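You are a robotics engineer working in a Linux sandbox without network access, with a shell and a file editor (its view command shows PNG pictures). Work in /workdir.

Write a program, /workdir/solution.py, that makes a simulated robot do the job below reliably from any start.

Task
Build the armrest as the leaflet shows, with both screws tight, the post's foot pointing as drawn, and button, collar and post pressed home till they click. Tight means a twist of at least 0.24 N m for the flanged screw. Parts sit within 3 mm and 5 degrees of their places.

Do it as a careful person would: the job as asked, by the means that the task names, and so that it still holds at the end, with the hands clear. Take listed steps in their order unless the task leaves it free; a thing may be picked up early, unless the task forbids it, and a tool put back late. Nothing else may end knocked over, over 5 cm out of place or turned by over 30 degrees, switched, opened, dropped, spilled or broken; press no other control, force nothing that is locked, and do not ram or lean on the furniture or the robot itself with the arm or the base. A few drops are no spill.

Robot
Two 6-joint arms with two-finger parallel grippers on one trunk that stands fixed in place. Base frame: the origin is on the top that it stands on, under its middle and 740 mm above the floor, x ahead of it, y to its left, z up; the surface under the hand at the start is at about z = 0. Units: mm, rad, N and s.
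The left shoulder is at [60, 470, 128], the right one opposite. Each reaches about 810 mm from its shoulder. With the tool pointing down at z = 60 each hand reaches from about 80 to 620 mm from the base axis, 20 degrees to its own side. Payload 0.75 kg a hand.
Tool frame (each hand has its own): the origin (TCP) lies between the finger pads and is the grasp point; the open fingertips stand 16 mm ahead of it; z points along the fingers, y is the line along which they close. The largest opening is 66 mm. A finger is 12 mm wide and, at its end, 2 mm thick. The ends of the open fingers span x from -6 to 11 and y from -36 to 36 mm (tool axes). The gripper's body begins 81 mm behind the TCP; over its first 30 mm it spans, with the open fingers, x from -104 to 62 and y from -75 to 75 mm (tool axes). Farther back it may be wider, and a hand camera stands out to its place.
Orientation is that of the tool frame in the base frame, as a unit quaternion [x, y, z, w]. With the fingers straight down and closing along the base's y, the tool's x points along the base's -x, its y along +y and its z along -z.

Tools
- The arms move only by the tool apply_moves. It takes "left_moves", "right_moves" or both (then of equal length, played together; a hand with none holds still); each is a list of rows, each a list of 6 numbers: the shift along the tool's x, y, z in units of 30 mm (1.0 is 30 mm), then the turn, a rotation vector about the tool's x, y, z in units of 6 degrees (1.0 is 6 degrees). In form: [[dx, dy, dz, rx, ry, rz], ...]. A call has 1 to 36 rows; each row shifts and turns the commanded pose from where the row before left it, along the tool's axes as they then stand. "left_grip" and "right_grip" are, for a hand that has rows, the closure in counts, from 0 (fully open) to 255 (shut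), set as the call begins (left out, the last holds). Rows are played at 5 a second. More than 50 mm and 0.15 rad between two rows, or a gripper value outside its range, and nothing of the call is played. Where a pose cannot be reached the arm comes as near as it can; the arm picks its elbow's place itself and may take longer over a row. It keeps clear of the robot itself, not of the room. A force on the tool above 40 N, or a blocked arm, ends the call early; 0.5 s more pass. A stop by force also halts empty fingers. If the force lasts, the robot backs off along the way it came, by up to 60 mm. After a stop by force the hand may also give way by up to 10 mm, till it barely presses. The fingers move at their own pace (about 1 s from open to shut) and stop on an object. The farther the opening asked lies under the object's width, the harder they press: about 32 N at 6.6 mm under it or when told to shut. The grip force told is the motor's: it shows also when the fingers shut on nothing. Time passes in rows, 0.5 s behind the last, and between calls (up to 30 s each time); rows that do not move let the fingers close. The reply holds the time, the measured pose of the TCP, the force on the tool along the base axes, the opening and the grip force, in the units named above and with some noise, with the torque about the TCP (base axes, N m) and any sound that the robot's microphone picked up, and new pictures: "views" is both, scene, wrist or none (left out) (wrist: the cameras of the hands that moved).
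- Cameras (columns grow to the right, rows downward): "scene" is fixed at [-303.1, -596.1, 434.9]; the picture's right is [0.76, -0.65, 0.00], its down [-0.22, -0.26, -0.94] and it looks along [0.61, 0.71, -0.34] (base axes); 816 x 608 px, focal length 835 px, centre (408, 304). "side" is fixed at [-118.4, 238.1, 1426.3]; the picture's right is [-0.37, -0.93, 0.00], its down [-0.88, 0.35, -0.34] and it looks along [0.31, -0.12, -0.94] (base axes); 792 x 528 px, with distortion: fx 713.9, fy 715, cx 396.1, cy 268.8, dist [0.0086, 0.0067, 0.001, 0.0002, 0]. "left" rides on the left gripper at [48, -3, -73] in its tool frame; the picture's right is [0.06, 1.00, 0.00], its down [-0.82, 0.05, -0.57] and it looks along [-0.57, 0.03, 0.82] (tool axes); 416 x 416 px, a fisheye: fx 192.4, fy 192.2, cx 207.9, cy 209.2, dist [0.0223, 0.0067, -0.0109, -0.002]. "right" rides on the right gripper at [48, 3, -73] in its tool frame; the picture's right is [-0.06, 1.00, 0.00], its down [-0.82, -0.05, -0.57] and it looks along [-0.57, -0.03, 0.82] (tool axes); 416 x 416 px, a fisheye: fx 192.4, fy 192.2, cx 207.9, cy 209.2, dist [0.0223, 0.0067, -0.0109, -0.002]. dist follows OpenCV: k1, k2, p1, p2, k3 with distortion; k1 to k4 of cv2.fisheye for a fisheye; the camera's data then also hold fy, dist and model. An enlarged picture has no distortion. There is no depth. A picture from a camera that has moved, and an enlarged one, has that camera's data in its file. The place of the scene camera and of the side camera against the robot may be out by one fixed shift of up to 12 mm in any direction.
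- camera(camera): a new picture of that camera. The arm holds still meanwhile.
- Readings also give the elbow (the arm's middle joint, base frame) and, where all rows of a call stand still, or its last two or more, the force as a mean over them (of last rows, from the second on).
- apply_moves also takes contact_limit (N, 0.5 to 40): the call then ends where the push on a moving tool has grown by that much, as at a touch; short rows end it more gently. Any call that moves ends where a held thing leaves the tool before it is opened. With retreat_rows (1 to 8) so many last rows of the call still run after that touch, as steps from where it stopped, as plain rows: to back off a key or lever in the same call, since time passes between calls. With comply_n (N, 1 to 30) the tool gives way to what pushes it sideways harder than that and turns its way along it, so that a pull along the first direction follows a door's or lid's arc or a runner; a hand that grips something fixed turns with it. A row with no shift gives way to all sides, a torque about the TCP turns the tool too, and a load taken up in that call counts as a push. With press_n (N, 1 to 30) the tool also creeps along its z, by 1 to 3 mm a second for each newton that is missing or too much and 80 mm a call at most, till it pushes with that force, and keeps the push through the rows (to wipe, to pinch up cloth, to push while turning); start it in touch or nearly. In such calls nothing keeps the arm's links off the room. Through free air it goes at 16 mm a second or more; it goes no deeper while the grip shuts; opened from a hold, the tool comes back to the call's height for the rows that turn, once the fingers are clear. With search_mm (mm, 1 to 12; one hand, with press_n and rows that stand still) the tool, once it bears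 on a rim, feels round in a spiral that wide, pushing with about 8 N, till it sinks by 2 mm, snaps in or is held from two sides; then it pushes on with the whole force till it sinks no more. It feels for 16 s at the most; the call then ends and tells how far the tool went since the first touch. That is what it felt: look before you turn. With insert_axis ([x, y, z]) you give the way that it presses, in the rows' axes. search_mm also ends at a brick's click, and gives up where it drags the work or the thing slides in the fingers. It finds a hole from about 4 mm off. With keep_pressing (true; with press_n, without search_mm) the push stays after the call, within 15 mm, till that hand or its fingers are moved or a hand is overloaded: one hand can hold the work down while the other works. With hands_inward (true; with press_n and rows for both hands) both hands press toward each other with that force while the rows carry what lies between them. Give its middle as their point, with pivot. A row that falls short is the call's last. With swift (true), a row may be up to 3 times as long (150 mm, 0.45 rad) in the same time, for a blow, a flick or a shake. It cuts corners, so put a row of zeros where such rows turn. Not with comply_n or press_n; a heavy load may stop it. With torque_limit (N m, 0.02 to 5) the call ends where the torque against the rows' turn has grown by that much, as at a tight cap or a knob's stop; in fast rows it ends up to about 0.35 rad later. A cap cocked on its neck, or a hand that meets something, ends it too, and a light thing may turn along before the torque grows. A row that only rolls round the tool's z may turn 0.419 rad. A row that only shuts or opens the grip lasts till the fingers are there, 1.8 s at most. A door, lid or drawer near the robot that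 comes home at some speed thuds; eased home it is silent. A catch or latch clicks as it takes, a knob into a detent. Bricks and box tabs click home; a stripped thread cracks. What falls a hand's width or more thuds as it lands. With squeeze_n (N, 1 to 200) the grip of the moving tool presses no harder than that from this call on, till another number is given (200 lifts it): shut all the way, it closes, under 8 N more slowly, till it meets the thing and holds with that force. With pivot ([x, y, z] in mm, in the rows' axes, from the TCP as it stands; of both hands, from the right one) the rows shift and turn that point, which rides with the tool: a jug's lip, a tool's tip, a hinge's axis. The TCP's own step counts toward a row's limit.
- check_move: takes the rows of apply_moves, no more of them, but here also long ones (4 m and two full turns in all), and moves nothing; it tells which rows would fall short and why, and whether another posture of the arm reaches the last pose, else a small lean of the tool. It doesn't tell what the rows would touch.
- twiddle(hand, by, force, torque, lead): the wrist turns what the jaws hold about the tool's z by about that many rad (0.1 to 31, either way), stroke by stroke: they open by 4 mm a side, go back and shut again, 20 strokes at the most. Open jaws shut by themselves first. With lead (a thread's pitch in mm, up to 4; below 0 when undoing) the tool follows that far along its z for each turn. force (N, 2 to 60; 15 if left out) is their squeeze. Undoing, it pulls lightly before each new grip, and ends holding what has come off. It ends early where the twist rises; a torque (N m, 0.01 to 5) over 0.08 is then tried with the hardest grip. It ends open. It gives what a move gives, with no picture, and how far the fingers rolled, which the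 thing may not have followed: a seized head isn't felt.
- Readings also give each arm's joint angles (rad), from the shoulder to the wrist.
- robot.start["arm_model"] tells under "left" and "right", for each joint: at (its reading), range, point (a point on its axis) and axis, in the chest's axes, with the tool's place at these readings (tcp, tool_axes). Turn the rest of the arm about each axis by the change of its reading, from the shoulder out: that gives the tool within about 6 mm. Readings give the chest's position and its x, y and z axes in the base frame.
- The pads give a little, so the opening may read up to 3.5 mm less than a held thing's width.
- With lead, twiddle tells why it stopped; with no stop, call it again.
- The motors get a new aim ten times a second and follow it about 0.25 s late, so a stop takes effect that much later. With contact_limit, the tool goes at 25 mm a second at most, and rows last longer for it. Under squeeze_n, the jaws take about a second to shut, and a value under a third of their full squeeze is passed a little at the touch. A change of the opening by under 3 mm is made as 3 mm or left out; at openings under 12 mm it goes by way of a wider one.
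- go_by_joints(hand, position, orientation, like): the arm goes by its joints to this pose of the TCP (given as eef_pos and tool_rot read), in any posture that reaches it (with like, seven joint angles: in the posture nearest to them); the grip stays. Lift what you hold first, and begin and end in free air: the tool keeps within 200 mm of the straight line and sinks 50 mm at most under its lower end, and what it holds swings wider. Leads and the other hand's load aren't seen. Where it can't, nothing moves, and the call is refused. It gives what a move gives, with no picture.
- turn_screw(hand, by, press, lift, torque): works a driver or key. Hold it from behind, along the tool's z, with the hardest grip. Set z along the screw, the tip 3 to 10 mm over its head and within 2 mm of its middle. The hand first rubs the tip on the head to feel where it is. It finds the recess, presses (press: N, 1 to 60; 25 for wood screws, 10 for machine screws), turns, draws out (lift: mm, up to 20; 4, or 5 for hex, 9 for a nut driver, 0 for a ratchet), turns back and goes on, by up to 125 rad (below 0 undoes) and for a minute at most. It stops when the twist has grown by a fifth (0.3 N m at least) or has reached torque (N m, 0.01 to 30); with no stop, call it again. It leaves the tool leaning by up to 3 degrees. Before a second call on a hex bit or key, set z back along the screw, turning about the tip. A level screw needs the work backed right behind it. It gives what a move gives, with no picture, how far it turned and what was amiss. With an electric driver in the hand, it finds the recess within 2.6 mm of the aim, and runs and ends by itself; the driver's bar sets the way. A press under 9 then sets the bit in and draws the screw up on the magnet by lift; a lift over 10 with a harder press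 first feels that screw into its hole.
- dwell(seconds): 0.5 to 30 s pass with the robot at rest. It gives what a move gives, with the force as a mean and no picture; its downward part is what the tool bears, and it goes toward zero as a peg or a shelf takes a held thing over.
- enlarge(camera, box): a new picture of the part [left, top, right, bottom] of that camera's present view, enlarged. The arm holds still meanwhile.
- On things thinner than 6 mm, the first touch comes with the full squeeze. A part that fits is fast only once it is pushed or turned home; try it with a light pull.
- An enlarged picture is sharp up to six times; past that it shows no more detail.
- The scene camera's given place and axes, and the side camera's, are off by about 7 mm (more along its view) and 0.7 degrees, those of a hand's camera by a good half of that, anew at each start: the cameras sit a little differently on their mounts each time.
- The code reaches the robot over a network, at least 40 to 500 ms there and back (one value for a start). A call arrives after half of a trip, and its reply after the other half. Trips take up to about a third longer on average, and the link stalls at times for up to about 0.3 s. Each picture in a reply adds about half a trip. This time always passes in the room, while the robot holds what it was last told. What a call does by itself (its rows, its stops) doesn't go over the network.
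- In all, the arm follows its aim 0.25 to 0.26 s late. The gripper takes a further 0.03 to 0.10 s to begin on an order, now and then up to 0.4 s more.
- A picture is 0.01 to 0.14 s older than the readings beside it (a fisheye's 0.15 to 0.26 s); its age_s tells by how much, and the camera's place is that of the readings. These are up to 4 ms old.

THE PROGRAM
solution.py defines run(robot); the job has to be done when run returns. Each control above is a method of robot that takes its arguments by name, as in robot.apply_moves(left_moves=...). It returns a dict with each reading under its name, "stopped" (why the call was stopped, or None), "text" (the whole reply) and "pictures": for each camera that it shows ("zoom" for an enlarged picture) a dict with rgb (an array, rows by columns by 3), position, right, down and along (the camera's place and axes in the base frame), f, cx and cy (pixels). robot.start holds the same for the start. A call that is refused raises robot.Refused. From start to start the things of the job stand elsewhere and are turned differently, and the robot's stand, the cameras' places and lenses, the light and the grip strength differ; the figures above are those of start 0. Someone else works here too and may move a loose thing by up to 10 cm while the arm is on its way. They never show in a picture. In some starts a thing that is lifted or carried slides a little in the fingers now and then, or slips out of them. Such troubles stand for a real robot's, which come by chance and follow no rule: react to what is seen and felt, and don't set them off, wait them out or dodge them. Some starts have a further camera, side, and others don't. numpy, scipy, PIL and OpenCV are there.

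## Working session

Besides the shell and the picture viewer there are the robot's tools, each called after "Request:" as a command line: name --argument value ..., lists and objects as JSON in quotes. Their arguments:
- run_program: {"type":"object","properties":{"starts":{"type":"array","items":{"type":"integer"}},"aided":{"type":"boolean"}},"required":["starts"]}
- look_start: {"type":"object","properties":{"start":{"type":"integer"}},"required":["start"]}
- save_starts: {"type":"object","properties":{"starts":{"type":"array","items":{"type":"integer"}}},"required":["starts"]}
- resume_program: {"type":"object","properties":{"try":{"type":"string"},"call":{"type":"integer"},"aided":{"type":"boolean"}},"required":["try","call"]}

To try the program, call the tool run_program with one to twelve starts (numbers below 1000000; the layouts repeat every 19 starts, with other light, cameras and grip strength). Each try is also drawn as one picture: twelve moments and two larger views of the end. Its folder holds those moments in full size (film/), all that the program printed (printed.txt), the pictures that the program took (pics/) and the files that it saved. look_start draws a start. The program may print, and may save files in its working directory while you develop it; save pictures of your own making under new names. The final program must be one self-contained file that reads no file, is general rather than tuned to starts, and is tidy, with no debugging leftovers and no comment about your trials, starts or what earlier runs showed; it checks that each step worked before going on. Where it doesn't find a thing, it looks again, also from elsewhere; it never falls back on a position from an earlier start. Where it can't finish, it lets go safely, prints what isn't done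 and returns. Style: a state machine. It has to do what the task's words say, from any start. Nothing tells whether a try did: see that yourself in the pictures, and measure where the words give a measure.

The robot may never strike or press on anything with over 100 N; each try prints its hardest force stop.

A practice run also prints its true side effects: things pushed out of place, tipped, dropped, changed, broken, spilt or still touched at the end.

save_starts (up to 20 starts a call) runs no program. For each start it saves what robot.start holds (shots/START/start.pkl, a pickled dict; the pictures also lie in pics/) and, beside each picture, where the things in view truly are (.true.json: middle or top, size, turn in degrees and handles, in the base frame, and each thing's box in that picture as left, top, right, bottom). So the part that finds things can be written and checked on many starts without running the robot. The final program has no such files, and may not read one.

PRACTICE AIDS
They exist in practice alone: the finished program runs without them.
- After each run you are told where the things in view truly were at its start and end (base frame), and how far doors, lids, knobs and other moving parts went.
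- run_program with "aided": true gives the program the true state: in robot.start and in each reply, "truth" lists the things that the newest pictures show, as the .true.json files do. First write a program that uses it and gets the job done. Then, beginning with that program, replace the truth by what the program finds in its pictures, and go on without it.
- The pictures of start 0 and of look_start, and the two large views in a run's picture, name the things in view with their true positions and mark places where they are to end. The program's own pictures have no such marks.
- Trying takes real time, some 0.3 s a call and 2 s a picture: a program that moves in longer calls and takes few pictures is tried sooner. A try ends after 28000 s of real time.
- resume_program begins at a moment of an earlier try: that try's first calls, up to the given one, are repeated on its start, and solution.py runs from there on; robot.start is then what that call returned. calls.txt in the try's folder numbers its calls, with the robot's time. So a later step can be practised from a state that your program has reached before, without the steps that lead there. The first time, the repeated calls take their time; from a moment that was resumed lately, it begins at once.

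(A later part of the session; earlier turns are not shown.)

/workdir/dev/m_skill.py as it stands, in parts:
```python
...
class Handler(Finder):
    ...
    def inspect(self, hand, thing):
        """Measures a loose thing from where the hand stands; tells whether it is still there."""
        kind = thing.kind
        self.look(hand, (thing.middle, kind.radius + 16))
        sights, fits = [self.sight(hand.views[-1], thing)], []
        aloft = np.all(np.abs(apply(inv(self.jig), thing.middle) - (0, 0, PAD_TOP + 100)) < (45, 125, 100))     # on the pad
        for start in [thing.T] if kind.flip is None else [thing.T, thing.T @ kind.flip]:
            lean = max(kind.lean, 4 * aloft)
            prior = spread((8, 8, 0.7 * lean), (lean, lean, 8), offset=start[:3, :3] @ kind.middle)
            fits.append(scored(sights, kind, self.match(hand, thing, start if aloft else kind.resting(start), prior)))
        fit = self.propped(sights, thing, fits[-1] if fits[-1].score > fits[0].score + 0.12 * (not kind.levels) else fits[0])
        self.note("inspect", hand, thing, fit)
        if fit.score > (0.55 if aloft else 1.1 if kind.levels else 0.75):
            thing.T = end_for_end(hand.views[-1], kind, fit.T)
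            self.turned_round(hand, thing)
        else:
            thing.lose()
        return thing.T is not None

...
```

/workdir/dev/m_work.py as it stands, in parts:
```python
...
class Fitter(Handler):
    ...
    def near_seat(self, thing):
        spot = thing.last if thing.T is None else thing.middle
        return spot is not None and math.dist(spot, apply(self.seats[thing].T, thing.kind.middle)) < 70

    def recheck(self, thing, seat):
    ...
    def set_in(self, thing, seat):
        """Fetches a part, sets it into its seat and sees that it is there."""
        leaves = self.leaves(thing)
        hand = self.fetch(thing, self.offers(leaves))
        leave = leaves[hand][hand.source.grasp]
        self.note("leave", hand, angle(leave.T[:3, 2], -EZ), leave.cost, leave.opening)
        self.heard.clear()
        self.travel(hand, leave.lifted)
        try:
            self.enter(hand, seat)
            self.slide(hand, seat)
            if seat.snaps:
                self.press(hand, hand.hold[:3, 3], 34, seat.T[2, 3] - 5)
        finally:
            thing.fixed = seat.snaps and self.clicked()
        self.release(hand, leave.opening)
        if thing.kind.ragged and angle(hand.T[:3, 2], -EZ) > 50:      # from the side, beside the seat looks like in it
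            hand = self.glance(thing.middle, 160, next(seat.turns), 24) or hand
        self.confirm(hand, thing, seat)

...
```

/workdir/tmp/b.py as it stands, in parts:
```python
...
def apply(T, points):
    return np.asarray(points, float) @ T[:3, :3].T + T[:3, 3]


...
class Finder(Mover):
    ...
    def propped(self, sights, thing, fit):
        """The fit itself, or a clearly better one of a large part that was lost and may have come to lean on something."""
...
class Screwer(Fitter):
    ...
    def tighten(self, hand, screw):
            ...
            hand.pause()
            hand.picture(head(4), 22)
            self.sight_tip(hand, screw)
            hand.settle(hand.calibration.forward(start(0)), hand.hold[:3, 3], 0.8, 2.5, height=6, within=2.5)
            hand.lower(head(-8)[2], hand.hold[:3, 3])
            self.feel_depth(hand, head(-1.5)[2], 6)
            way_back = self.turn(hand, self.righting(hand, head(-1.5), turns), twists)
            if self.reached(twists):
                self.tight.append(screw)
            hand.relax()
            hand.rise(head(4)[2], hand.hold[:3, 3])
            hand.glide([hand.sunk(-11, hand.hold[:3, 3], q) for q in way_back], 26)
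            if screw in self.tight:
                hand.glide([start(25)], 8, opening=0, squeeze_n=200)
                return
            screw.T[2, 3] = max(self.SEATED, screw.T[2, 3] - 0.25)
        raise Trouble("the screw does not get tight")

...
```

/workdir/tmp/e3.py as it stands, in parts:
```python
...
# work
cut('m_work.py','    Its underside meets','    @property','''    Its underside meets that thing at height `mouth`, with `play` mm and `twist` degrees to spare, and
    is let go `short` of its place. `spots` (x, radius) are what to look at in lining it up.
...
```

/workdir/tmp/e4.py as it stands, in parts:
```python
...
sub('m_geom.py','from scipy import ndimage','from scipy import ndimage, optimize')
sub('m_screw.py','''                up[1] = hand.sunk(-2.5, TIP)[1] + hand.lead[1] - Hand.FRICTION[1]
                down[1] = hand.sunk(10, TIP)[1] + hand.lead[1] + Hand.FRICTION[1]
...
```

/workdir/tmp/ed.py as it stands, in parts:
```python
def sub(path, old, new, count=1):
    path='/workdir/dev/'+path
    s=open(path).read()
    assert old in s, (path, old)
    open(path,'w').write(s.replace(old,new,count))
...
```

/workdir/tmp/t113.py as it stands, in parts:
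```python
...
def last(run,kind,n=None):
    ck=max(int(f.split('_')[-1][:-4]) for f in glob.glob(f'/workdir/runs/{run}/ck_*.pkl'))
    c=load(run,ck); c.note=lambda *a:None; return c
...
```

Request:
run_program --starts '[97,98,100,102,104,105,107,109]' --aided true

```text
start 97: the program ran to its end; ended at 944 s after 628 calls; force stops 0; side effects: ar collar is still touched; picture: runs/066_start97/film.png
truly, at the start (base frame, mm): backing plate middle [385.0, 190.0, 24.0], turned 0.0 degrees; arm sleeve middle [447.0, 333.0, 50.0], turned 39.0 degrees; button spring middle [217.0, -179.0, 13.0], turned -179.0 degrees; flanged screw middle [517.0, 106.0, 9.0], turned 122.0 degrees; flanged screw middle [246.0, -75.0, 9.0], turned 45.0 degrees; height button middle [283.0, -167.0, 11.0], turned -50.0 degrees; guide collar middle [174.0, -11.0, 9.0], turned -44.0 degrees; arm post middle [496.0, -161.0, 30.0], turned 0.0 degrees; arm pad middle [395.0, -15.0, 31.0], turned -90.0 degrees; cross screwdriver middle [360.0, -314.0, 15.0], turned 15.0 degrees; leaflet middle [679.0, 25.0, 133.0], turned -90.0 degrees
truly, at the end (base frame, mm): backing plate middle [394.0, -15.0, 40.0], turned -90.0 degrees; arm sleeve middle [394.0, -16.0, 92.0], turned -91.0 degrees; button spring middle [394.0, -68.0, 64.0], turned 92.0 degrees; flanged screw middle [395.0, 70.0, 53.0], turned 13.0 degrees; flanged screw middle [394.0, -100.0, 53.0], turned -104.0 degrees; height button middle [394.0, -69.0, 70.0], turned 98.0 degrees; guide collar middle [394.0, -16.0, 139.0], turned -91.0 degrees; arm post middle [496.0, -161.0, 30.0], turned 0.0 degrees; arm pad middle [395.0, -15.0, 31.0], turned -90.0 degrees; leaflet middle [679.0, 25.0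, 133.0], turned -90.0 degrees; cross screwdriver middle [360.0, -314.0, 15.0], turned 15.0 degrees; insulating tape middle [685.0, 465.0, 10.0], turned -90.0 degrees
setting the screws in: test drop
setting the spring in: test drop
setting the spring in: the spring has shifted too far in the fingers
pressing the button home: test drop
pressing the collar home: test drop
CRASH RuntimeError: real time is up

start 98: the program ran to its end; ended at 933 s after 665 calls; force stops 0; side effects: none; picture: runs/066_start98/film.png
truly, at the start (base frame, mm): backing plate middle [385.0, 240.0, 24.0], turned 0.0 degrees; arm sleeve middle [417.0, 375.0, 50.0], turned -14.0 degrees; button spring middle [283.0, -184.0, 13.0], turned 31.0 degrees; flanged screw middle [366.0, -143.0, 9.0], turned 36.0 degrees; flanged screw middle [238.0, -49.0, 9.0], turned 122.0 degrees; height button middle [161.0, -61.0, 11.0], turned 169.0 degrees; guide collar middle [618.0, -181.0, 9.0], turned -34.0 degrees; arm post middle [235.0, 43.0, 30.0], turned -180.0 degrees; arm pad middle [395.0, 35.0, 31.0], turned -90.0 degrees; cross screwdriver middle [293.0, -279.0, 15.0], turned -8.0 degrees; leaflet middle [649.0, 149.0, 133.0], turned -87.0 degrees
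truly, at the end (base frame, mm): backing plate middle [394.0, 36.0, 40.0], turned -90.0 degrees; arm sleeve middle [394.0, 36.0, 92.0], turned -90.0 degrees; button spring middle [394.0, -18.0, 64.0], turned 121.0 degrees; flanged screw middle [395.0, -50.0, 54.0], turned 88.0 degrees; flanged screw middle [394.0, 120.0, 54.0], turned -119.0 degrees; height button middle [394.0, -17.0, 70.0], turned -61.0 degrees; guide collar middle [523.0, -100.0, 9.0], turned -98.0 degrees; arm post middle [235.0, 43.0, 30.0], turned -180.0 degrees; arm pad middle [394.0, 35.0, 31.0], turned -90.0 degrees; cross screwdriver middle [293.0, -279.0, 15.0], turned -8.0 degrees; leaflet middle [649.0, 149.0, 133.0], turned -87.0 degrees; marker pen middle [705.0, -405.0, 9.0], turned -105.0 degrees; insulating tape middle [685.0, 515.0, 10.0], turned -90.0 degrees
setting the screws in: test drop
setting the screws in: the right hand was stopped: stopped in row 3 (right hand): the held thing left the tool; the commanded pose is now the measured one
setting the spring in: test drop
pressing the button home: test drop
pressing the collar home: test drop
pressing the collar home: no hand can take the collar as it lies
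CRASH RuntimeError: real time is up

start 100: the program ran to its end; ended at 894 s after 572 calls; force stops 0; side effects: none; picture: runs/066_start100/film.png
truly, at the start (base frame, mm): backing plate middle [385.0, 190.0, 24.0], turned 0.0 degrees; arm sleeve middle [369.0, 276.0, 50.0], turned -173.0 degrees; button spring middle [256.0, 92.0, 13.0], turned 65.0 degrees; flanged screw middle [179.0, -163.0, 9.0], turned -77.0 degrees; flanged screw middle [274.0, -255.0, 9.0], turned 138.0 degrees; height button middle [286.0, 44.0, 11.0], turned -114.0 degrees; guide collar middle [530.0, -139.0, 9.0], turned 66.0 degrees; arm post middle [530.0, -230.0, 22.0], turned 90.0 degrees; arm pad middle [395.0, -15.0, 31.0], turned -90.0 degrees; cross screwdriver middle [334.0, -333.0, 15.0], turned -12.0 degrees; leaflet middle [666.0, 50.0, 133.0], turned -86.0 degrees
truly, at the end (base frame, mm): backing plate middle [394.0, -15.0, 40.0], turned 90.0 degrees; arm sleeve middle [394.0, -17.0, 92.0], turned -90.0 degrees; button spring middle [393.0, -70.0, 64.0], turned -46.0 degrees; flanged screw middle [394.0, 69.0, 54.0], turned -67.0 degrees; flanged screw middle [394.0, -101.0, 54.0], turned -169.0 degrees; height button middle [394.0, -70.0, 70.0], turned -56.0 degrees; guide collar middle [394.0, -17.0, 139.0], turned -89.0 degrees; arm post middle [530.0, -230.0, 22.0], turned 90.0 degrees; arm pad middle [394.0, -16.0, 31.0], turned -90.0 degrees; leaflet middle [666.0, 50.0, 133.0], turned -86.0 degrees; cross screwdriver middle [334.0, -333.0, 15.0], turned -12.0 degrees; insulating tape middle [685.0, 465.0, 10.0], turned -90.0 degrees
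setting the screws in: test drop
setting the spring in: test drop
pressing the button home: test drop
pressing the collar home: test drop
The armrest is built.

start 102: the program ran to its end; ended at 1019 s after 586 calls; force stops 0; side effects: none; picture: runs/066_start102/film.png
truly, at the start (base frame, mm): backing plate middle [385.0, 190.0, 24.0], turned 0.0 degrees; arm sleeve middle [459.0, 363.0, 50.0], turned -100.0 degrees; button spring middle [265.0, -142.0, 13.0], turned 66.0 degrees; flanged screw middle [430.0, -167.0, 9.0], turned -127.0 degrees; flanged screw middle [294.0, 109.0, 9.0], turned 53.0 degrees; height button middle [228.0, -52.0, 11.0], turned -90.0 degrees; guide collar middle [328.0, -210.0, 9.0], turned -95.0 degrees; arm post middle [503.0, -185.0, 22.0], turned 125.0 degrees; arm pad middle [395.0, -15.0, 31.0], turned -90.0 degrees; cross screwdriver middle [379.0, -355.0, 15.0], turned 17.0 degrees; leaflet middle [679.0, 25.0, 133.0], turned -90.0 degrees
truly, at the end (base frame, mm): backing plate middle [395.0, -15.0, 40.0], turned 89.0 degrees; arm sleeve middle [395.0, -15.0, 92.0], turned -91.0 degrees; button spring middle [394.0, -67.0, 64.0], turned -32.0 degrees; flanged screw middle [394.0, -100.0, 54.0], turned -81.0 degrees; flanged screw middle [395.0, 70.0, 54.0], turned 101.0 degrees; height button middle [394.0, -68.0, 70.0], turned -29.0 degrees; guide collar middle [395.0, -15.0, 139.0], turned 90.0 degrees; arm post middle [469.0, -196.0, 22.0], turned 90.0 degrees; arm pad middle [395.0, -15.0, 31.0], turned -90.0 degrees; leaflet middle [679.0, 25.0, 133.0], turned -90.0 degrees; cross screwdriver middle [379.0, -355.0, 15.0], turned 17.0 degrees; insulating tape middle [685.0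, 465.0, 10.0], turned -90.0 degrees
laying the plate over the studs: the left hand was stopped: stopped in row 6 (left hand): the held thing left the tool; the commanded pose is now the measured one
setting the screws in: test drop
setting the spring in: test drop
pressing the button home: test drop
pressing the collar home: test drop
pressing the collar home: the right hand was stopped: stopped in row 18 (right hand): the held thing left the tool; the commanded pose is now the measured one
CRASH RuntimeError: real time is up

start 104: the program ran to its end; ended at 769 s after 501 calls; force stops 0; side effects: none; picture: runs/066_start104/film.png
truly, at the start (base frame, mm): backing plate middle [335.0, 290.0, 24.0], turned 0.0 degrees; arm sleeve middle [336.0, 374.0, 50.0], turned 179.0 degrees; button spring middle [481.0, 67.0, 13.0], turned 84.0 degrees; flanged screw middle [454.0, 152.0, 9.0], turned -2.0 degrees; flanged screw middle [192.0, -148.0, 9.0], turned 110.0 degrees; height button middle [466.0, 1.0, 11.0], turned -86.0 degrees; guide collar middle [141.0, -27.0, 9.0], turned 25.0 degrees; arm post middle [403.0, -144.0, 22.0], turned -82.0 degrees; arm pad middle [345.0, 85.0, 31.0], turned -90.0 degrees; cross screwdriver middle [325.0, -226.0, 15.0], turned -4.0 degrees; leaflet middle [614.0, 115.0, 133.0], turned -93.0 degrees
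truly, at the end (base frame, mm): backing plate middle [344.0, 85.0, 40.0], turned -90.0 degrees; arm sleeve middle [344.0, 84.0, 92.0], turned -90.0 degrees; button spring middle [344.0, 30.0, 64.0], turned -106.0 degrees; flanged screw middle [345.0, 170.0, 54.0], turned -73.0 degrees; flanged screw middle [345.0, 0.0, 54.0], turned -79.0 degrees; height button middle [344.0, 31.0, 70.0], turned 59.0 degrees; guide collar middle [344.0, 84.0, 139.0], turned 90.0 degrees; arm post middle [403.0, -144.0, 22.0], turned -82.0 degrees; arm pad middle [345.0, 85.0, 31.0], turned -90.0 degrees; leaflet middle [614.0, 115.0, 133.0], turned -93.0 degrees; cross screwdriver middle [325.0, -226.0, 15.0], turned -4.0 degrees; marker pen middle [655.0, -355.0, 9.0], turned -105.0 degrees
setting the screws in: test drop
setting the spring in: test drop
pressing the button home: test drop
pressing the collar home: test drop
The armrest is built.

start 105: the program ran to its end; ended at 937 s after 530 calls; force stops 0; side effects: none; picture: runs/066_start105/film.png
truly, at the start (base frame, mm): backing plate middle [385.0, 190.0, 24.0], turned 0.0 degrees; arm sleeve middle [449.0, 352.0, 50.0], turned 156.0 degrees; button spring middle [274.0, -137.0, 5.0], turned 180.0 degrees; flanged screw middle [289.0, 65.0, 9.0], turned -40.0 degrees; flanged screw middle [296.0, -73.0, 9.0], turned 71.0 degrees; height button middle [526.0, 70.0, 11.0], turned -34.0 degrees; guide collar middle [510.0, -116.0, 9.0], turned 0.0 degrees; arm post middle [198.0, -41.0, 32.0], turned -172.0 degrees; arm pad middle [395.0, -15.0, 31.0], turned -90.0 degrees; cross screwdriver middle [443.0, -296.0, 15.0], turned -9.0 degrees; leaflet middle [677.0, 17.0, 133.0], turned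 -89.0 degrees
truly, at the end (base frame, mm): backing plate middle [396.0, -16.0, 40.0], turned 90.0 degrees; arm sleeve middle [396.0, -16.0, 92.0], turned -90.0 degrees; button spring middle [274.0, -137.0, 5.0], turned 180.0 degrees; flanged screw middle [289.0, 65.0, 9.0], turned -40.0 degrees; flanged screw middle [388.0, -95.0, 57.0], turned -149.0 degrees; height button middle [526.0, 70.0, 11.0], turned -34.0 degrees; guide collar middle [510.0, -116.0, 9.0], turned 0.0 degrees; arm post middle [198.0, -41.0, 32.0], turned -172.0 degrees; cross screwdriver middle [443.0, -296.0, 15.0], turned -9.0 degrees; marker pen middle [705.0, -455.0, 9.0], turned -105.0 degrees; arm pad middle [396.0, -16.0, 31.0], turned -90.0 degrees; leaflet middle [677.0, 17.0, 133.0], turned -89.0 degrees; insulating tape middle [685.0, 465.0, 10.0], turned -90.0 degrees
setting the screws in: test drop
setting the screws in: the screw is nowhere to be seen
setting the screws in: the screw is nowhere to be seen
setting the screws in: the screw is nowhere to be seen
CRASH RuntimeError: real time is up

start 107: the program ran to its end; ended at 1044 s after 535 calls; force stops 0; side effects: none; picture: runs/066_start107/film.png
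truly, at the start (base frame, mm): backing plate middle [385.0, 190.0, 24.0], turned 0.0 degrees; arm sleeve middle [278.0, 370.0, 50.0], turned 4.0 degrees; button spring middle [475.0, 32.0, 5.0], turned 90.0 degrees; flanged screw middle [286.0, 275.0, 9.0], turned -22.0 degrees; flanged screw middle [469.0, -17.0, 9.0], turned 66.0 degrees; height button middle [541.0, -282.0, 11.0], turned 25.0 degrees; guide collar middle [124.0, -84.0, 9.0], turned 155.0 degrees; arm post middle [473.0, -205.0, 22.0], turned 105.0 degrees; arm pad middle [395.0, -15.0, 31.0], turned -90.0 degrees; cross screwdriver middle [316.0, -358.0, 15.0], turned 4.0 degrees; leaflet middle [677.0, 85.0, 133.0], turned -91.0 degrees
truly, at the end (base frame, mm): backing plate middle [395.0, -15.0, 40.0], turned -90.0 degrees; arm sleeve middle [395.0, -15.0, 92.0], turned -90.0 degrees; button spring middle [475.0, 32.0, 5.0], turned 90.0 degrees; flanged screw middle [395.0, 70.0, 54.0], turned -86.0 degrees; flanged screw middle [395.0, -101.0, 54.0], turned -85.0 degrees; height button middle [541.0, -283.0, 11.0], turned 26.0 degrees; guide collar middle [124.0, -84.0, 9.0], turned 155.0 degrees; arm post middle [463.0, -416.0, 22.0], turned 30.0 degrees; arm pad middle [395.0, -15.0, 31.0], turned -90.0 degrees; leaflet middle [677.0, 85.0, 133.0], turned -91.0 degrees; cross screwdriver middle [316.0, -358.0, 15.0], turned 4.0 degrees
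laying the parts within reach: test drop
CRASH RuntimeError: real time is up

start 109: the program ran to its end; ended at 1018 s after 527 calls; force stops 0; side effects: ar button is still touched; picture: runs/066_start109/film.png
truly, at the start (base frame, mm): backing plate middle [335.0, 240.0, 24.0], turned 0.0 degrees; arm sleeve middle [260.0, 414.0, 50.0], turned -91.0 degrees; button spring middle [180.0, 134.0, 13.0], turned 175.0 degrees; flanged screw middle [453.0, -28.0, 9.0], turned 58.0 degrees; flanged screw middle [482.0, -91.0, 9.0], turned -131.0 degrees; height button middle [144.0, 20.0, 11.0], turned 59.0 degrees; guide collar middle [469.0, 63.0, 9.0], turned 142.0 degrees; arm post middle [345.0, -182.0, 22.0], turned -10.0 degrees; arm pad middle [345.0, 35.0, 31.0], turned -90.0 degrees; leaflet middle [629.0, 75.0, 133.0], turned -90.0 degrees; cross screwdriver middle [430.0, -302.0, 15.0], turned 7.0 degrees
truly, at the end (base frame, mm): backing plate middle [344.0, 35.0, 40.0], turned -90.0 degrees; arm sleeve middle [344.0, 34.0, 92.0], turned -90.0 degrees; button spring middle [344.0, -19.0, 64.0], turned 90.0 degrees; flanged screw middle [344.0, 120.0, 54.0], turned -176.0 degrees; flanged screw middle [345.0, -50.0, 54.0], turned -28.0 degrees; height button middle [190.0, 143.0, 41.0], turned -179.0 degrees; guide collar middle [469.0, 63.0, 9.0], turned 142.0 degrees; arm post middle [345.0, -182.0, 22.0], turned -10.0 degrees; arm pad middle [344.0, 35.0, 31.0], turned -90.0 degrees; cross screwdriver middle [430.0, -302.0, 15.0], turned 7.0 degrees; marker pen middle [655.0, -405.0, 9.0], turned -105.0 degrees; leaflet middle [629.0, 75.0, 133.0], turned -90.0 degrees
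setting the screws in: test drop
setting the spring in: test drop
pressing the button home: test drop
CRASH RuntimeError: real time is up
```

```bash
cd /workdir; cp tmp/good_064.py solution.py; cd runs; echo == 107; sed -n '/state  ARRANGE/,$p' 066_start107/log.txt | grep "DROP\|pick\|closed\|TROUB\|put\|state\|inspect\|checkpoint" | cut -c1-165 | head -70
```

```text
== 107
89 197s state  ARRANGE
checkpoint 89 ARRANGE real 325 cpu 73
89 197s pick r screw 20 19.00 2.56 34
93 219s inspect r screw sh 0.92 n 149 sc 1.90 moved [-0.4 -0.2 0.6 -2.2 -1.0 0.0] p [464.2 -22.3 8.3] tilt 0 ERR [0.06 0.18 -0.67] yaw 66 tilt 0 z 0.0 #19
97 228s closed r 18.50 32.60 20
99 234s DROP r screw 24 41 [426.0 -146.2 91.4]
101 TROUBLE ARRANGE m_hand.Stopped: test drop ['step', 'do_arrange', 'keep_in_reach', 'rearrange', 'shift', 'put', 'travel', 'drive']
103 239s pick r post 20 15.50 2.84 30
107 243s inspect r post sh 0.95 n 630 sc 1.74 moved [-0.59 0.09 -1.27 0.14 0.29 -0.11] p [467.0 -211.2 20.8] tilt 89 ERR [0.17 -0.73 -1.15] yaw 105 tilt 88 z -4.0 #2
111 252s closed r 19.60 33.10 20
118 265s put r post [0.42 0.61 -0.40] [0.80 -0.20 -1.30]
160 344s pick r screw 5.70 0.69 1.01 20
164 358s inspect r screw sh 0.21 n 32 sc 1.11 moved [0.6 -0.4 -0.4 -0.3 -0.8 -2.2] p [471.9 -163.1 7.9] tilt 179 ERR [0.69 0.38 -1.12] yaw 82 tilt 180 z 0.0 #27
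169 367s closed r 3.30 33.20 5.70
176 382s put r screw [-0.23 0.36 -0.71] [-2.4 -1.4 2.7]
210 443s state  PLATE
checkpoint 210 PLATE real 620 cpu 158
216 479s pick l plate 48 20.00 3.82 62
221 491s inspect l plate sh 0.97 n 536 sc 1.91 moved [-0.47 0.68 0.62 0.42 -0.10 -0.05] p [381.3 185.7 24.6] tilt 0 ERR [-0.32 0.56 0.62] yaw 0 tilt 0 z 22.0 #36
229 505s closed l 47.40 32.90 48
250 534s state  SLEEVE
checkpoint 250 SLEEVE real 692 cpu 165
257 545s pick l sleeve 51.20 30.00 11.49 65
262 557s inspect l sleeve sh 0.89 n 985 sc 1.82 moved [-0.2 -3.0 0.4 -0.0 0.1 -0.0] p [275.4 365.0 50.4] tilt 0 ERR [-0.44 -0.89 0.43] yaw 4 tilt 0 z 0.0 #44
268 567s closed l 50.70 33.00 51.20
305 612s state  INSERT
checkpoint 305 INSERT real 772 cpu 172
305 612s pick r screw 5.70 44.89 3.22 20
310 634s inspect r screw sh 0.41 n 62 sc 1.29 moved [1.3 -3.0 -0.5 179.5 -5.6 3.6] p [366.9 -227.5 7.8] tilt 2 ERR [2.2 -1.8 -1.2] yaw -169 tilt 180 z 0.0 #53
310 634s pick r screw 20 2.18 1.17 34
314 641s inspect r screw sh 0.34 n 48 sc 1.24 moved [-4.5 2.9 0.3 0.9 1.7 -1.1] p [362.4 -224.6 8.1] tilt 1 ERR [-2.4 1.1 -0.9] yaw -169 tilt 180 z 0.0 #54
318 650s closed r 3.30 33.10 20
348 700s pick r screw 5.70 44.89 3.22 20
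352 711s inspect r screw sh 0.18 n 29 sc 1.06 moved [-0.45 0.52 -0.64 0.10 0.97 -1.26] p [365.1 -225.4 7.9] tilt 179 ERR [0.31 1.30 -1.06] yaw -169 tilt 180 z 0.0 #6
356 719s closed r 0.00 25.60 5.70
394 789s pick r screw 20 9.47 1.76 34
398 798s inspect r screw sh 0.92 n 148 sc 1.85 moved [-0.3 2.6 0.1 -178.9 17.5 1.5] p [363.3 -217.9 7.9] tilt 179 ERR [0.46 -1.14 -1.08] yaw -154 tilt 180 z 0.0 #68
398 798s pick r screw 5.70 49.19 3.92 20
402 807s inspect r screw sh 0.60 n 103 sc 1.39 moved [-0.5 1.2 1.2 -1.7 -3.0 4.4] p [362.8 -216.6 9.1] tilt 177 ERR [0.01 0.10 0.13] yaw -154 tilt 180 z 0.0 #69
406 815s closed r 3.30 32.80 5.70
414 834s put r screw [0.57 1.37 0.04] [-2.6 -2.3 2.3]
448 894s pick r screw 20 26.64 5.00 34
452 900s inspect r screw sh 0.83 n 132 sc 1.23 moved [0.5 0.9 2.1 0.0 -0.3 -1.6] p [363.4 -223.9 7.3] tilt 56 ERR [0.63 -0.12 1.26] yaw 111 tilt 57 z -10.0 #77
462 916s closed r 18.50 32.90 20
494 962s pick l screw 20 0.58 1.15 34
499 976s inspect l screw sh 0.96 n 146 sc 1.94 moved [-1.3 2.4 0.7 0.5 0.7 0.4] p [282.4 271.7 8.2] tilt 1 ERR [-0.75 0.83 -0.79] yaw -22 tilt 0 z 0.0 #86
504 985s closed l 18.50 33.20 20
534 1026s state  RUN_DOWN
checkpoint 534 RUN_DOWN real 1136 cpu 235
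534 1026s state  SPRING
checkpoint 534 SPRING real 1136 cpu 235
534 1026s pick l spring 11 15.05 8.75 21
    self.state = getattr(self, "do_" + self.state.name.lower())()
    if self.pick(thing, take):
  File "/workdir/dev/m_skill.py", line 117, in pick
    if not self.inspect(hand, thing):
  File "/workdir/dev/m_skill.py", line 13, in inspect
```

```bash
cd /workdir/runs; echo == 105; sed -n '/DROP . screw/,$p' 066_start105/log.txt | grep "DROP\|pick\|closed\|TROUB\|confirm\|askew\|examine\|gleam" | cut -c1-170 | head -16; echo == 109;  sed -n '/DROP . button/,$p' 066_start109/log.txt | grep "DROP\|pick\|closed\|TROUB\|put\|inspect" | cut -c1-170 | head -20; echo == springs; grep -h "leave\|confirm . spring\|gleam" 066_start{97,98,100,102,104,109}/log.txt | grep -B1 -A1 "confirm . spring" | cut -c1-170 | head -40
```

```text
== 105
172 301s DROP r screw 25 38 [381.5 -84.8 158.1]
174 TROUBLE INSERT m_hand.Stopped: test drop ['step', 'do_insert', 'mount', 'set_in', 'travel', 'drive']
188 322s examine r [390.9 -260.4 10.0] 2.00  #32
210 356s examine r [194.7 -52.6 10.0] 1.00  #33
214 361s examine r [236.3 -49.2 10.0] 0.87  #34
240 402s examine r [147.4 -55.2 10.0] 1.16  #35
244 412s examine r [695.4 -456.7 10.0] 1.00 but0:0.91 but2:0.91 col0:0.86 col2:0.83 ERR [172.0 -567.2 -0.2] yaw -34 tilt 0 z 0.0 #36
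248 420s examine r [695.4 -456.7 10.0] 1.00 scr0:0.92 but0:0.82 col2:0.82 col0:0.80 ERR [415.6 -524.9 -0.9] yaw -40 tilt 0 z 0.0 #37
253 434s examine l [671.6 473.6 10.0] 1.00  #38
258 445s examine r [238.6 -86.4 10.0] 0.89  #39
258 TROUBLE INSERT m_hand.Trouble: the screw is nowhere to be seen ['step', 'do_insert', 'mount', 'set_in', 'fetch']
272 468s examine r [390.3 -260.2 10.0] 2.00  #40
294 502s examine r [223.9 -50.6 10.0] 1.00  #41
298 507s examine r [141.4 -51.9 10.0] 0.62  #42
324 548s examine r [695.2 -457.1 10.0] 1.00 but2:0.88 but0:0.88 col2:0.85 col3:0.80 ERR [170.2 -567.6 3.1] yaw -34 tilt 0 z 0.0 #43
328 555s examine r [695.2 -457.1 10.0] 1.00 scr0:0.77 but0:0.76 but2:0.74 col2:0.71 ERR [420.6 -506.6 -0.8] yaw -40 tilt 0 z 0.0 #44
== 109
422 812s DROP r button 24 37 [300.3 4.7 175.4]
424 TROUBLE BUTTON m_hand.Stopped: test drop ['step', 'do_button', 'mount', 'set_in', 'travel', 'drive']
447 854s pick r button 27 0.36 0.79 41
452 872s inspect r button sh 0.81 n 174 sc 1.44 moved [-0.5 0.7 -1.3 0.5 0.2 -2.5] p [255.0 5.4 10.6] tilt 180 ERR [-0.67 0.85 -0.40] yaw -106 tilt 180 z 0.0 #72
457 881s closed r 25.80 33.00 27
465 895s put r button [-0.18 0.23 -0.08] [-0.6 3.0 5.6]
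483 923s pick l button 27 44.90 4.48 41
488 937s inspect l button sh 0.68 n 173 sc 1.58 moved [0.9 0.0 -0.4 -0.6 0.2 -6.1] p [200.7 -134.2 11.6] tilt 179 ERR [0.21 0.17 0.58] yaw -91 tilt 180 z 0.0 #76
495 949s closed l 25.80 32.50 27
503 969s put l button [0.38 -1.50 0.37] [-1.9 2.3 2.4]
517 992s pick l button 27 2.36 0.56 41
521 1006s inspect l button sh 0.46 n 114 sc 1.27 moved [0.82 1.89 1.36 1.89 0.00 -1.10] p [186.3 152.3 13.5] tilt 90 ERR [0.46 1.66 -0.49] yaw 180 tilt 90 z -6.0 #79
526 1015s closed l 25.30 33.60 27
    self.put(put)
  File "/workdir/dev/m_skill.py", line 173, in put
== springs
385 593s leave r 60.12 9.42 19
404 619s confirm r spring sh 0.88 n 60 sc 0.00 moved [1.4 -0.8 0.7 3.3 -1.2 -0.0] p [397.4 -68.1 64.6] tilt 4 ERR [-0.13 0.38 0.61] yaw 93 tilt 180 z 51.0 #73
404 619s gleam  2.99
--
467 674s leave r 74.94 11.25 19
491 701s confirm r spring sh 0.89 n 62 sc 0.00 moved [1.2 0.0 1.1 2.6 -1.0 -0.0] p [394.4 -15.3 65.5] tilt 3 ERR [-0.04 -0.58 1.48] yaw 121 tilt 0 z 51.0 #81
491 701s gleam  2.81
--
342 548s leave r 9.99 1.02 19
354 562s confirm r spring sh 0.81 n 55 sc 0.00 moved [-2.0 -3.9 0.2 0.9 -0.8 -0.0] p [394.1 -61.0 64.3] tilt 1 ERR [75.0 -80.5 59.3] yaw -139 tilt 90 z -2.0 #57
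354 562s gleam  0.48
411 657s leave r 59.99 7.89 19
436 694s confirm r spring sh 0.91 n 64 sc 0.00 moved [-0.5 -0.5 1.1 3.1 1.6 -0.0] p [395.1 -57.6 65.0] tilt 4 ERR [0.27 0.15 1.01] yaw -46 tilt 180 z 51.0 #68
436 694s gleam  2.79
--
337 595s leave r 60.04 7.90 19
358 626s confirm r spring sh 0.88 n 67 sc 0.00 moved [-0.7 -1.1 3.9 6.7 -2.2 -0.0] p [397.9 -64.9 67.8] tilt 7 ERR [-0.9 -0.7 3.8] yaw -37 tilt 180 z 51.0 #62
358 626s gleam  2.76
--
245 383s leave l 9.98 3.01 19
258 403s confirm r spring sh 0.42 n 25 sc 0.00 moved [-1.7 -3.5 -2.9 2.9 -2.2 0.0] p [344.6 39.3 61.1] tilt 4 ERR [-122.2 -44.3 55.1] yaw 35 tilt 90 z 0.0 #47
321 496s leave r 59.96 7.87 19
341 524s confirm r spring sh 0.85 n 56 sc 0.00 moved [0.7 -2.7 -0.5 2.6 -0.1 0.0] p [345.4 42.1 63.5] tilt 3 ERR [-0.42 -0.32 -0.45] yaw -106 tilt 0 z 51.0 #59
341 524s gleam  3.30
--
385 742s leave r 60.02 8.54 19
412 786s confirm r spring sh 0.79 n 54 sc 0.00 moved [0.29 0.10 1.12 1.43 -0.76 0.01] p [340.6 -11.4 65.2] tilt 2 ERR [-0.03 0.11 1.21] yaw 90 tilt 0 z 51.0 #66
412 786s gleam  2.85
```

```bash
cd /workdir/tmp; cat > e1.py <<'EOF'
from ed import *
sub('m_skill.py','''        fit = self.propped(sights, thing, fits[-1] if fits[-1].score > fits[0].score + 0.12 * (not kind.levels) else fits[0])
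''','''        flipped = fits[-1].score > fits[0].score if kind.levels else fits[-1].share > max(0.55, fits[0].share + 0.15)
        fit = self.propped(sights, thing, fits[-1] if flipped else fits[0])
''')
sub('m_work.py','''        spot = thing.last if thing.T is None else thing.middle
        return spot is not None and math.dist(spot, apply(self.seats[thing].T, thing.kind.middle)) < 70
''','''        """Whether a part is close to its seat, or was over it when it got lost."""
        goal = apply(self.seats[thing].T, thing.kind.middle)
        if thing.T is None:
            return thing.last is not None and math.dist(thing.last[:2], goal[:2]) < 70
        return math.dist(thing.middle, goal) < 70
''')
sub('m_screw.py','''                self.tight.append(screw)
''','''                self.tight.append(screw)
                print(f"A screw is tight: it took a twist of about {max(twists):.2f} N m.")
''')
sub('m_work.py','''# from the side, beside the seat looks like in it''','''# a side view does not tell in the seat from beside it''')
EOF
python e1.py; cd ..; python build.py tmp/b.py && python tmp/lint.py tmp/b.py; python build.py solution.py; cp solution.py tmp/cand_067.py; cp -r dev tmp/dev_067; python -c "import solution; print('imports')"; grep -n "workdir\|open(\|pickle\|truth\|note(" solution.py | head; diff tmp/good_064.py solution.py | grep "^[<>]" | cut -c1-150 | head -90
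```

```text
3138 lines; longest 139
default never overridden edge_steps count 345
default never overridden scatter count 438
over 140: 0 over 120: 76
3138 lines; longest 139
imports
<     by `flip` it looks much the same from afar. It has its `weight` in newtons, and the shoulder lifts it up to
<     the load `reach`."""
>     by `flip` it looks much the same from afar. `rim` is the radius of the edge round a hollow underside.
>     It has its `weight` in newtons, and the shoulder lifts it up to the load `reach`."""
<                  lean=1.5, pushes=(), in_hand=None, ragged=False, gleams=None, key=None, flip=None, weight=0.0, reach=0.93):
>                  lean=1.5, pushes=(), in_hand=None, ragged=False, gleams=None, key=None, flip=None, rim=0.0, weight=0.0, reach=0.93):
<         self.ragged, self.gleams, self.key, self.flip, self.weight, self.reach = ragged, gleams, key, flip, weight, reach
>         self.ragged, self.gleams, self.key, self.flip, self.rim = ragged, gleams, key, flip, rim
>         self.weight, self.reach = weight, reach
> def upended(height):
>     return pose(height * EZ, about(EX, 180))
> 
> 
<     tipped(0, 58, 180), 24, topples=tipped(85), gleams=hoop(8.5, [13], 20))
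>     tipped(0, 58, 180), 24, topples=tipped(85), gleams=hoop(8.5, [13], 20), flip=upended(16))
<     pinches((0, 0, 12), 27, 4, ALL_ROUND, (EY,)), tipped(0, 180, 90), 24, pushes=pinches((0, 0, 26), 6, 0, STEEP[:7], (EY,)))
>     pinches((0, 0, 12), 27, 4, ALL_ROUND, (EY,)), tipped(0, 180, 90), 24,
>     pushes=pinches((0, 0, 26), 6, 0, STEEP[:7], (EY,)), rim=11.4)
<     tipped(0, 180, 90) + tipped(90, axis=EY), 2, lean=3, pushes=pinches((0, 0, 21), 30, 0, STEEP[:7], (EY,)))
>     tipped(0, 180, 90) + tipped(90, axis=EY), 2, lean=3, pushes=pinches((0, 0, 21), 30, 0, STEEP[:7], (EY,)), flip=upended(17))
<     tipped(-88.5, axis=EY), 24, levels=(0, 14, 40), in_hand=driver_shape(0.3, 0.6, 1, 4), flip=pose(304 * EZ, about(EX, 180)))
>     tipped(-88.5, axis=EY), 24, levels=(0, 14, 40), in_hand=driver_shape(0.3, 0.6, 1, 4), flip=upended(304))
> def end_for_end(view, kind, T):
>     """The pose T, or the upended one if a cup's nearer end shows that: only the hollow end is dark inside its rim."""
>     eye = apply(inv(T), view.T[:3, 3]) - kind.middle
>     if not kind.rim or abs(unit(eye)[2]) < 0.3:
>         return T
>     level, red = kind.middle[2] * (1 + np.sign(eye[2])), np.ascontiguousarray(view.smooth[..., 0])
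>     middle, rim = (sample(red, view.project(apply(T, hoop(radius, [level], 16)))[None]) for radius in (0.45 * kind.rim, kind.rim))
>     ratio = np.percentile(middle, 30) / max(np.percentile(rim, 60), 1)
>     return T @ upended(2 * kind.middle[2]) if (ratio < 0.67 if eye[2] > 0 else ratio > 0.85) else T
> 
> 
<                 options += [(kind, rest, fit.T) for rest, fit in enumerate(fits) if fit.score > 0.45]
>                 options += [(kind, rest, end_for_end(hand.views[-1], kind, fit.T)) for rest, fit in enumerate(fits) if fit.score > 0.45]
<         fit = self.propped(sights, thing, max(fits, key=lambda fit: fit.score))
>         flipped = fits[-1].score > fits[0].score if kind.levels else fits[-1].share > max(0.55, fits[0].share + 0.15)
>         fit = self.propped(sights, thing, fits[-1] if flipped else fits[0])
<             thing.T = fit.T
>             thing.T = end_for_end(hand.views[-1], kind, fit.T)
<         if thing.kind.ragged:
<             prior += spread((99, 99, 0.2), 99, frame(pinch - (T @ hand.mount)[:3, 3], T[:3, 1]), lever)
<         fit = self.match(hand, thing, place, prior)
>         range_kept = thing.kind.ragged * spread((99, 99, 0.2), 99, frame(pinch - (T @ hand.mount)[:3, 3], T[:3, 1]), lever)
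>         fit = self.match(hand, thing, place, prior + range_kept)
<             other = self.match(hand, thing, start, spread((4, 0.8, 4), (3, 9, 3), T[:3, :3], lever))
>             other = self.match(hand, thing, start, spread((4, 0.8, 4), (3, 9, 3), T[:3, :3], lever) + range_kept)
<         if kind.flip is None:
>         if kind.flip is None or not kind.levels:
<         spot = thing.last if thing.T is None else thing.middle
<         return spot is not None and math.dist(spot, apply(self.seats[thing].T, thing.kind.middle)) < 70
>         """Whether a part is close to its seat, or was over it when it got lost."""
>         goal = apply(self.seats[thing].T, thing.kind.middle)
>         if thing.T is None:
>             return thing.last is not None and math.dist(thing.last[:2], goal[:2]) < 70
>         return math.dist(thing.middle, goal) < 70
>         if thing.kind.ragged and angle(hand.T[:3, 2], -EZ) > 50:      # a side view does not tell in the seat from beside it
>             hand = self.glance(thing.middle, 160, next(seat.turns), 24) or hand
>                 print(f"A screw is tight: it took a twist of about {max(twists):.2f} N m.")
```

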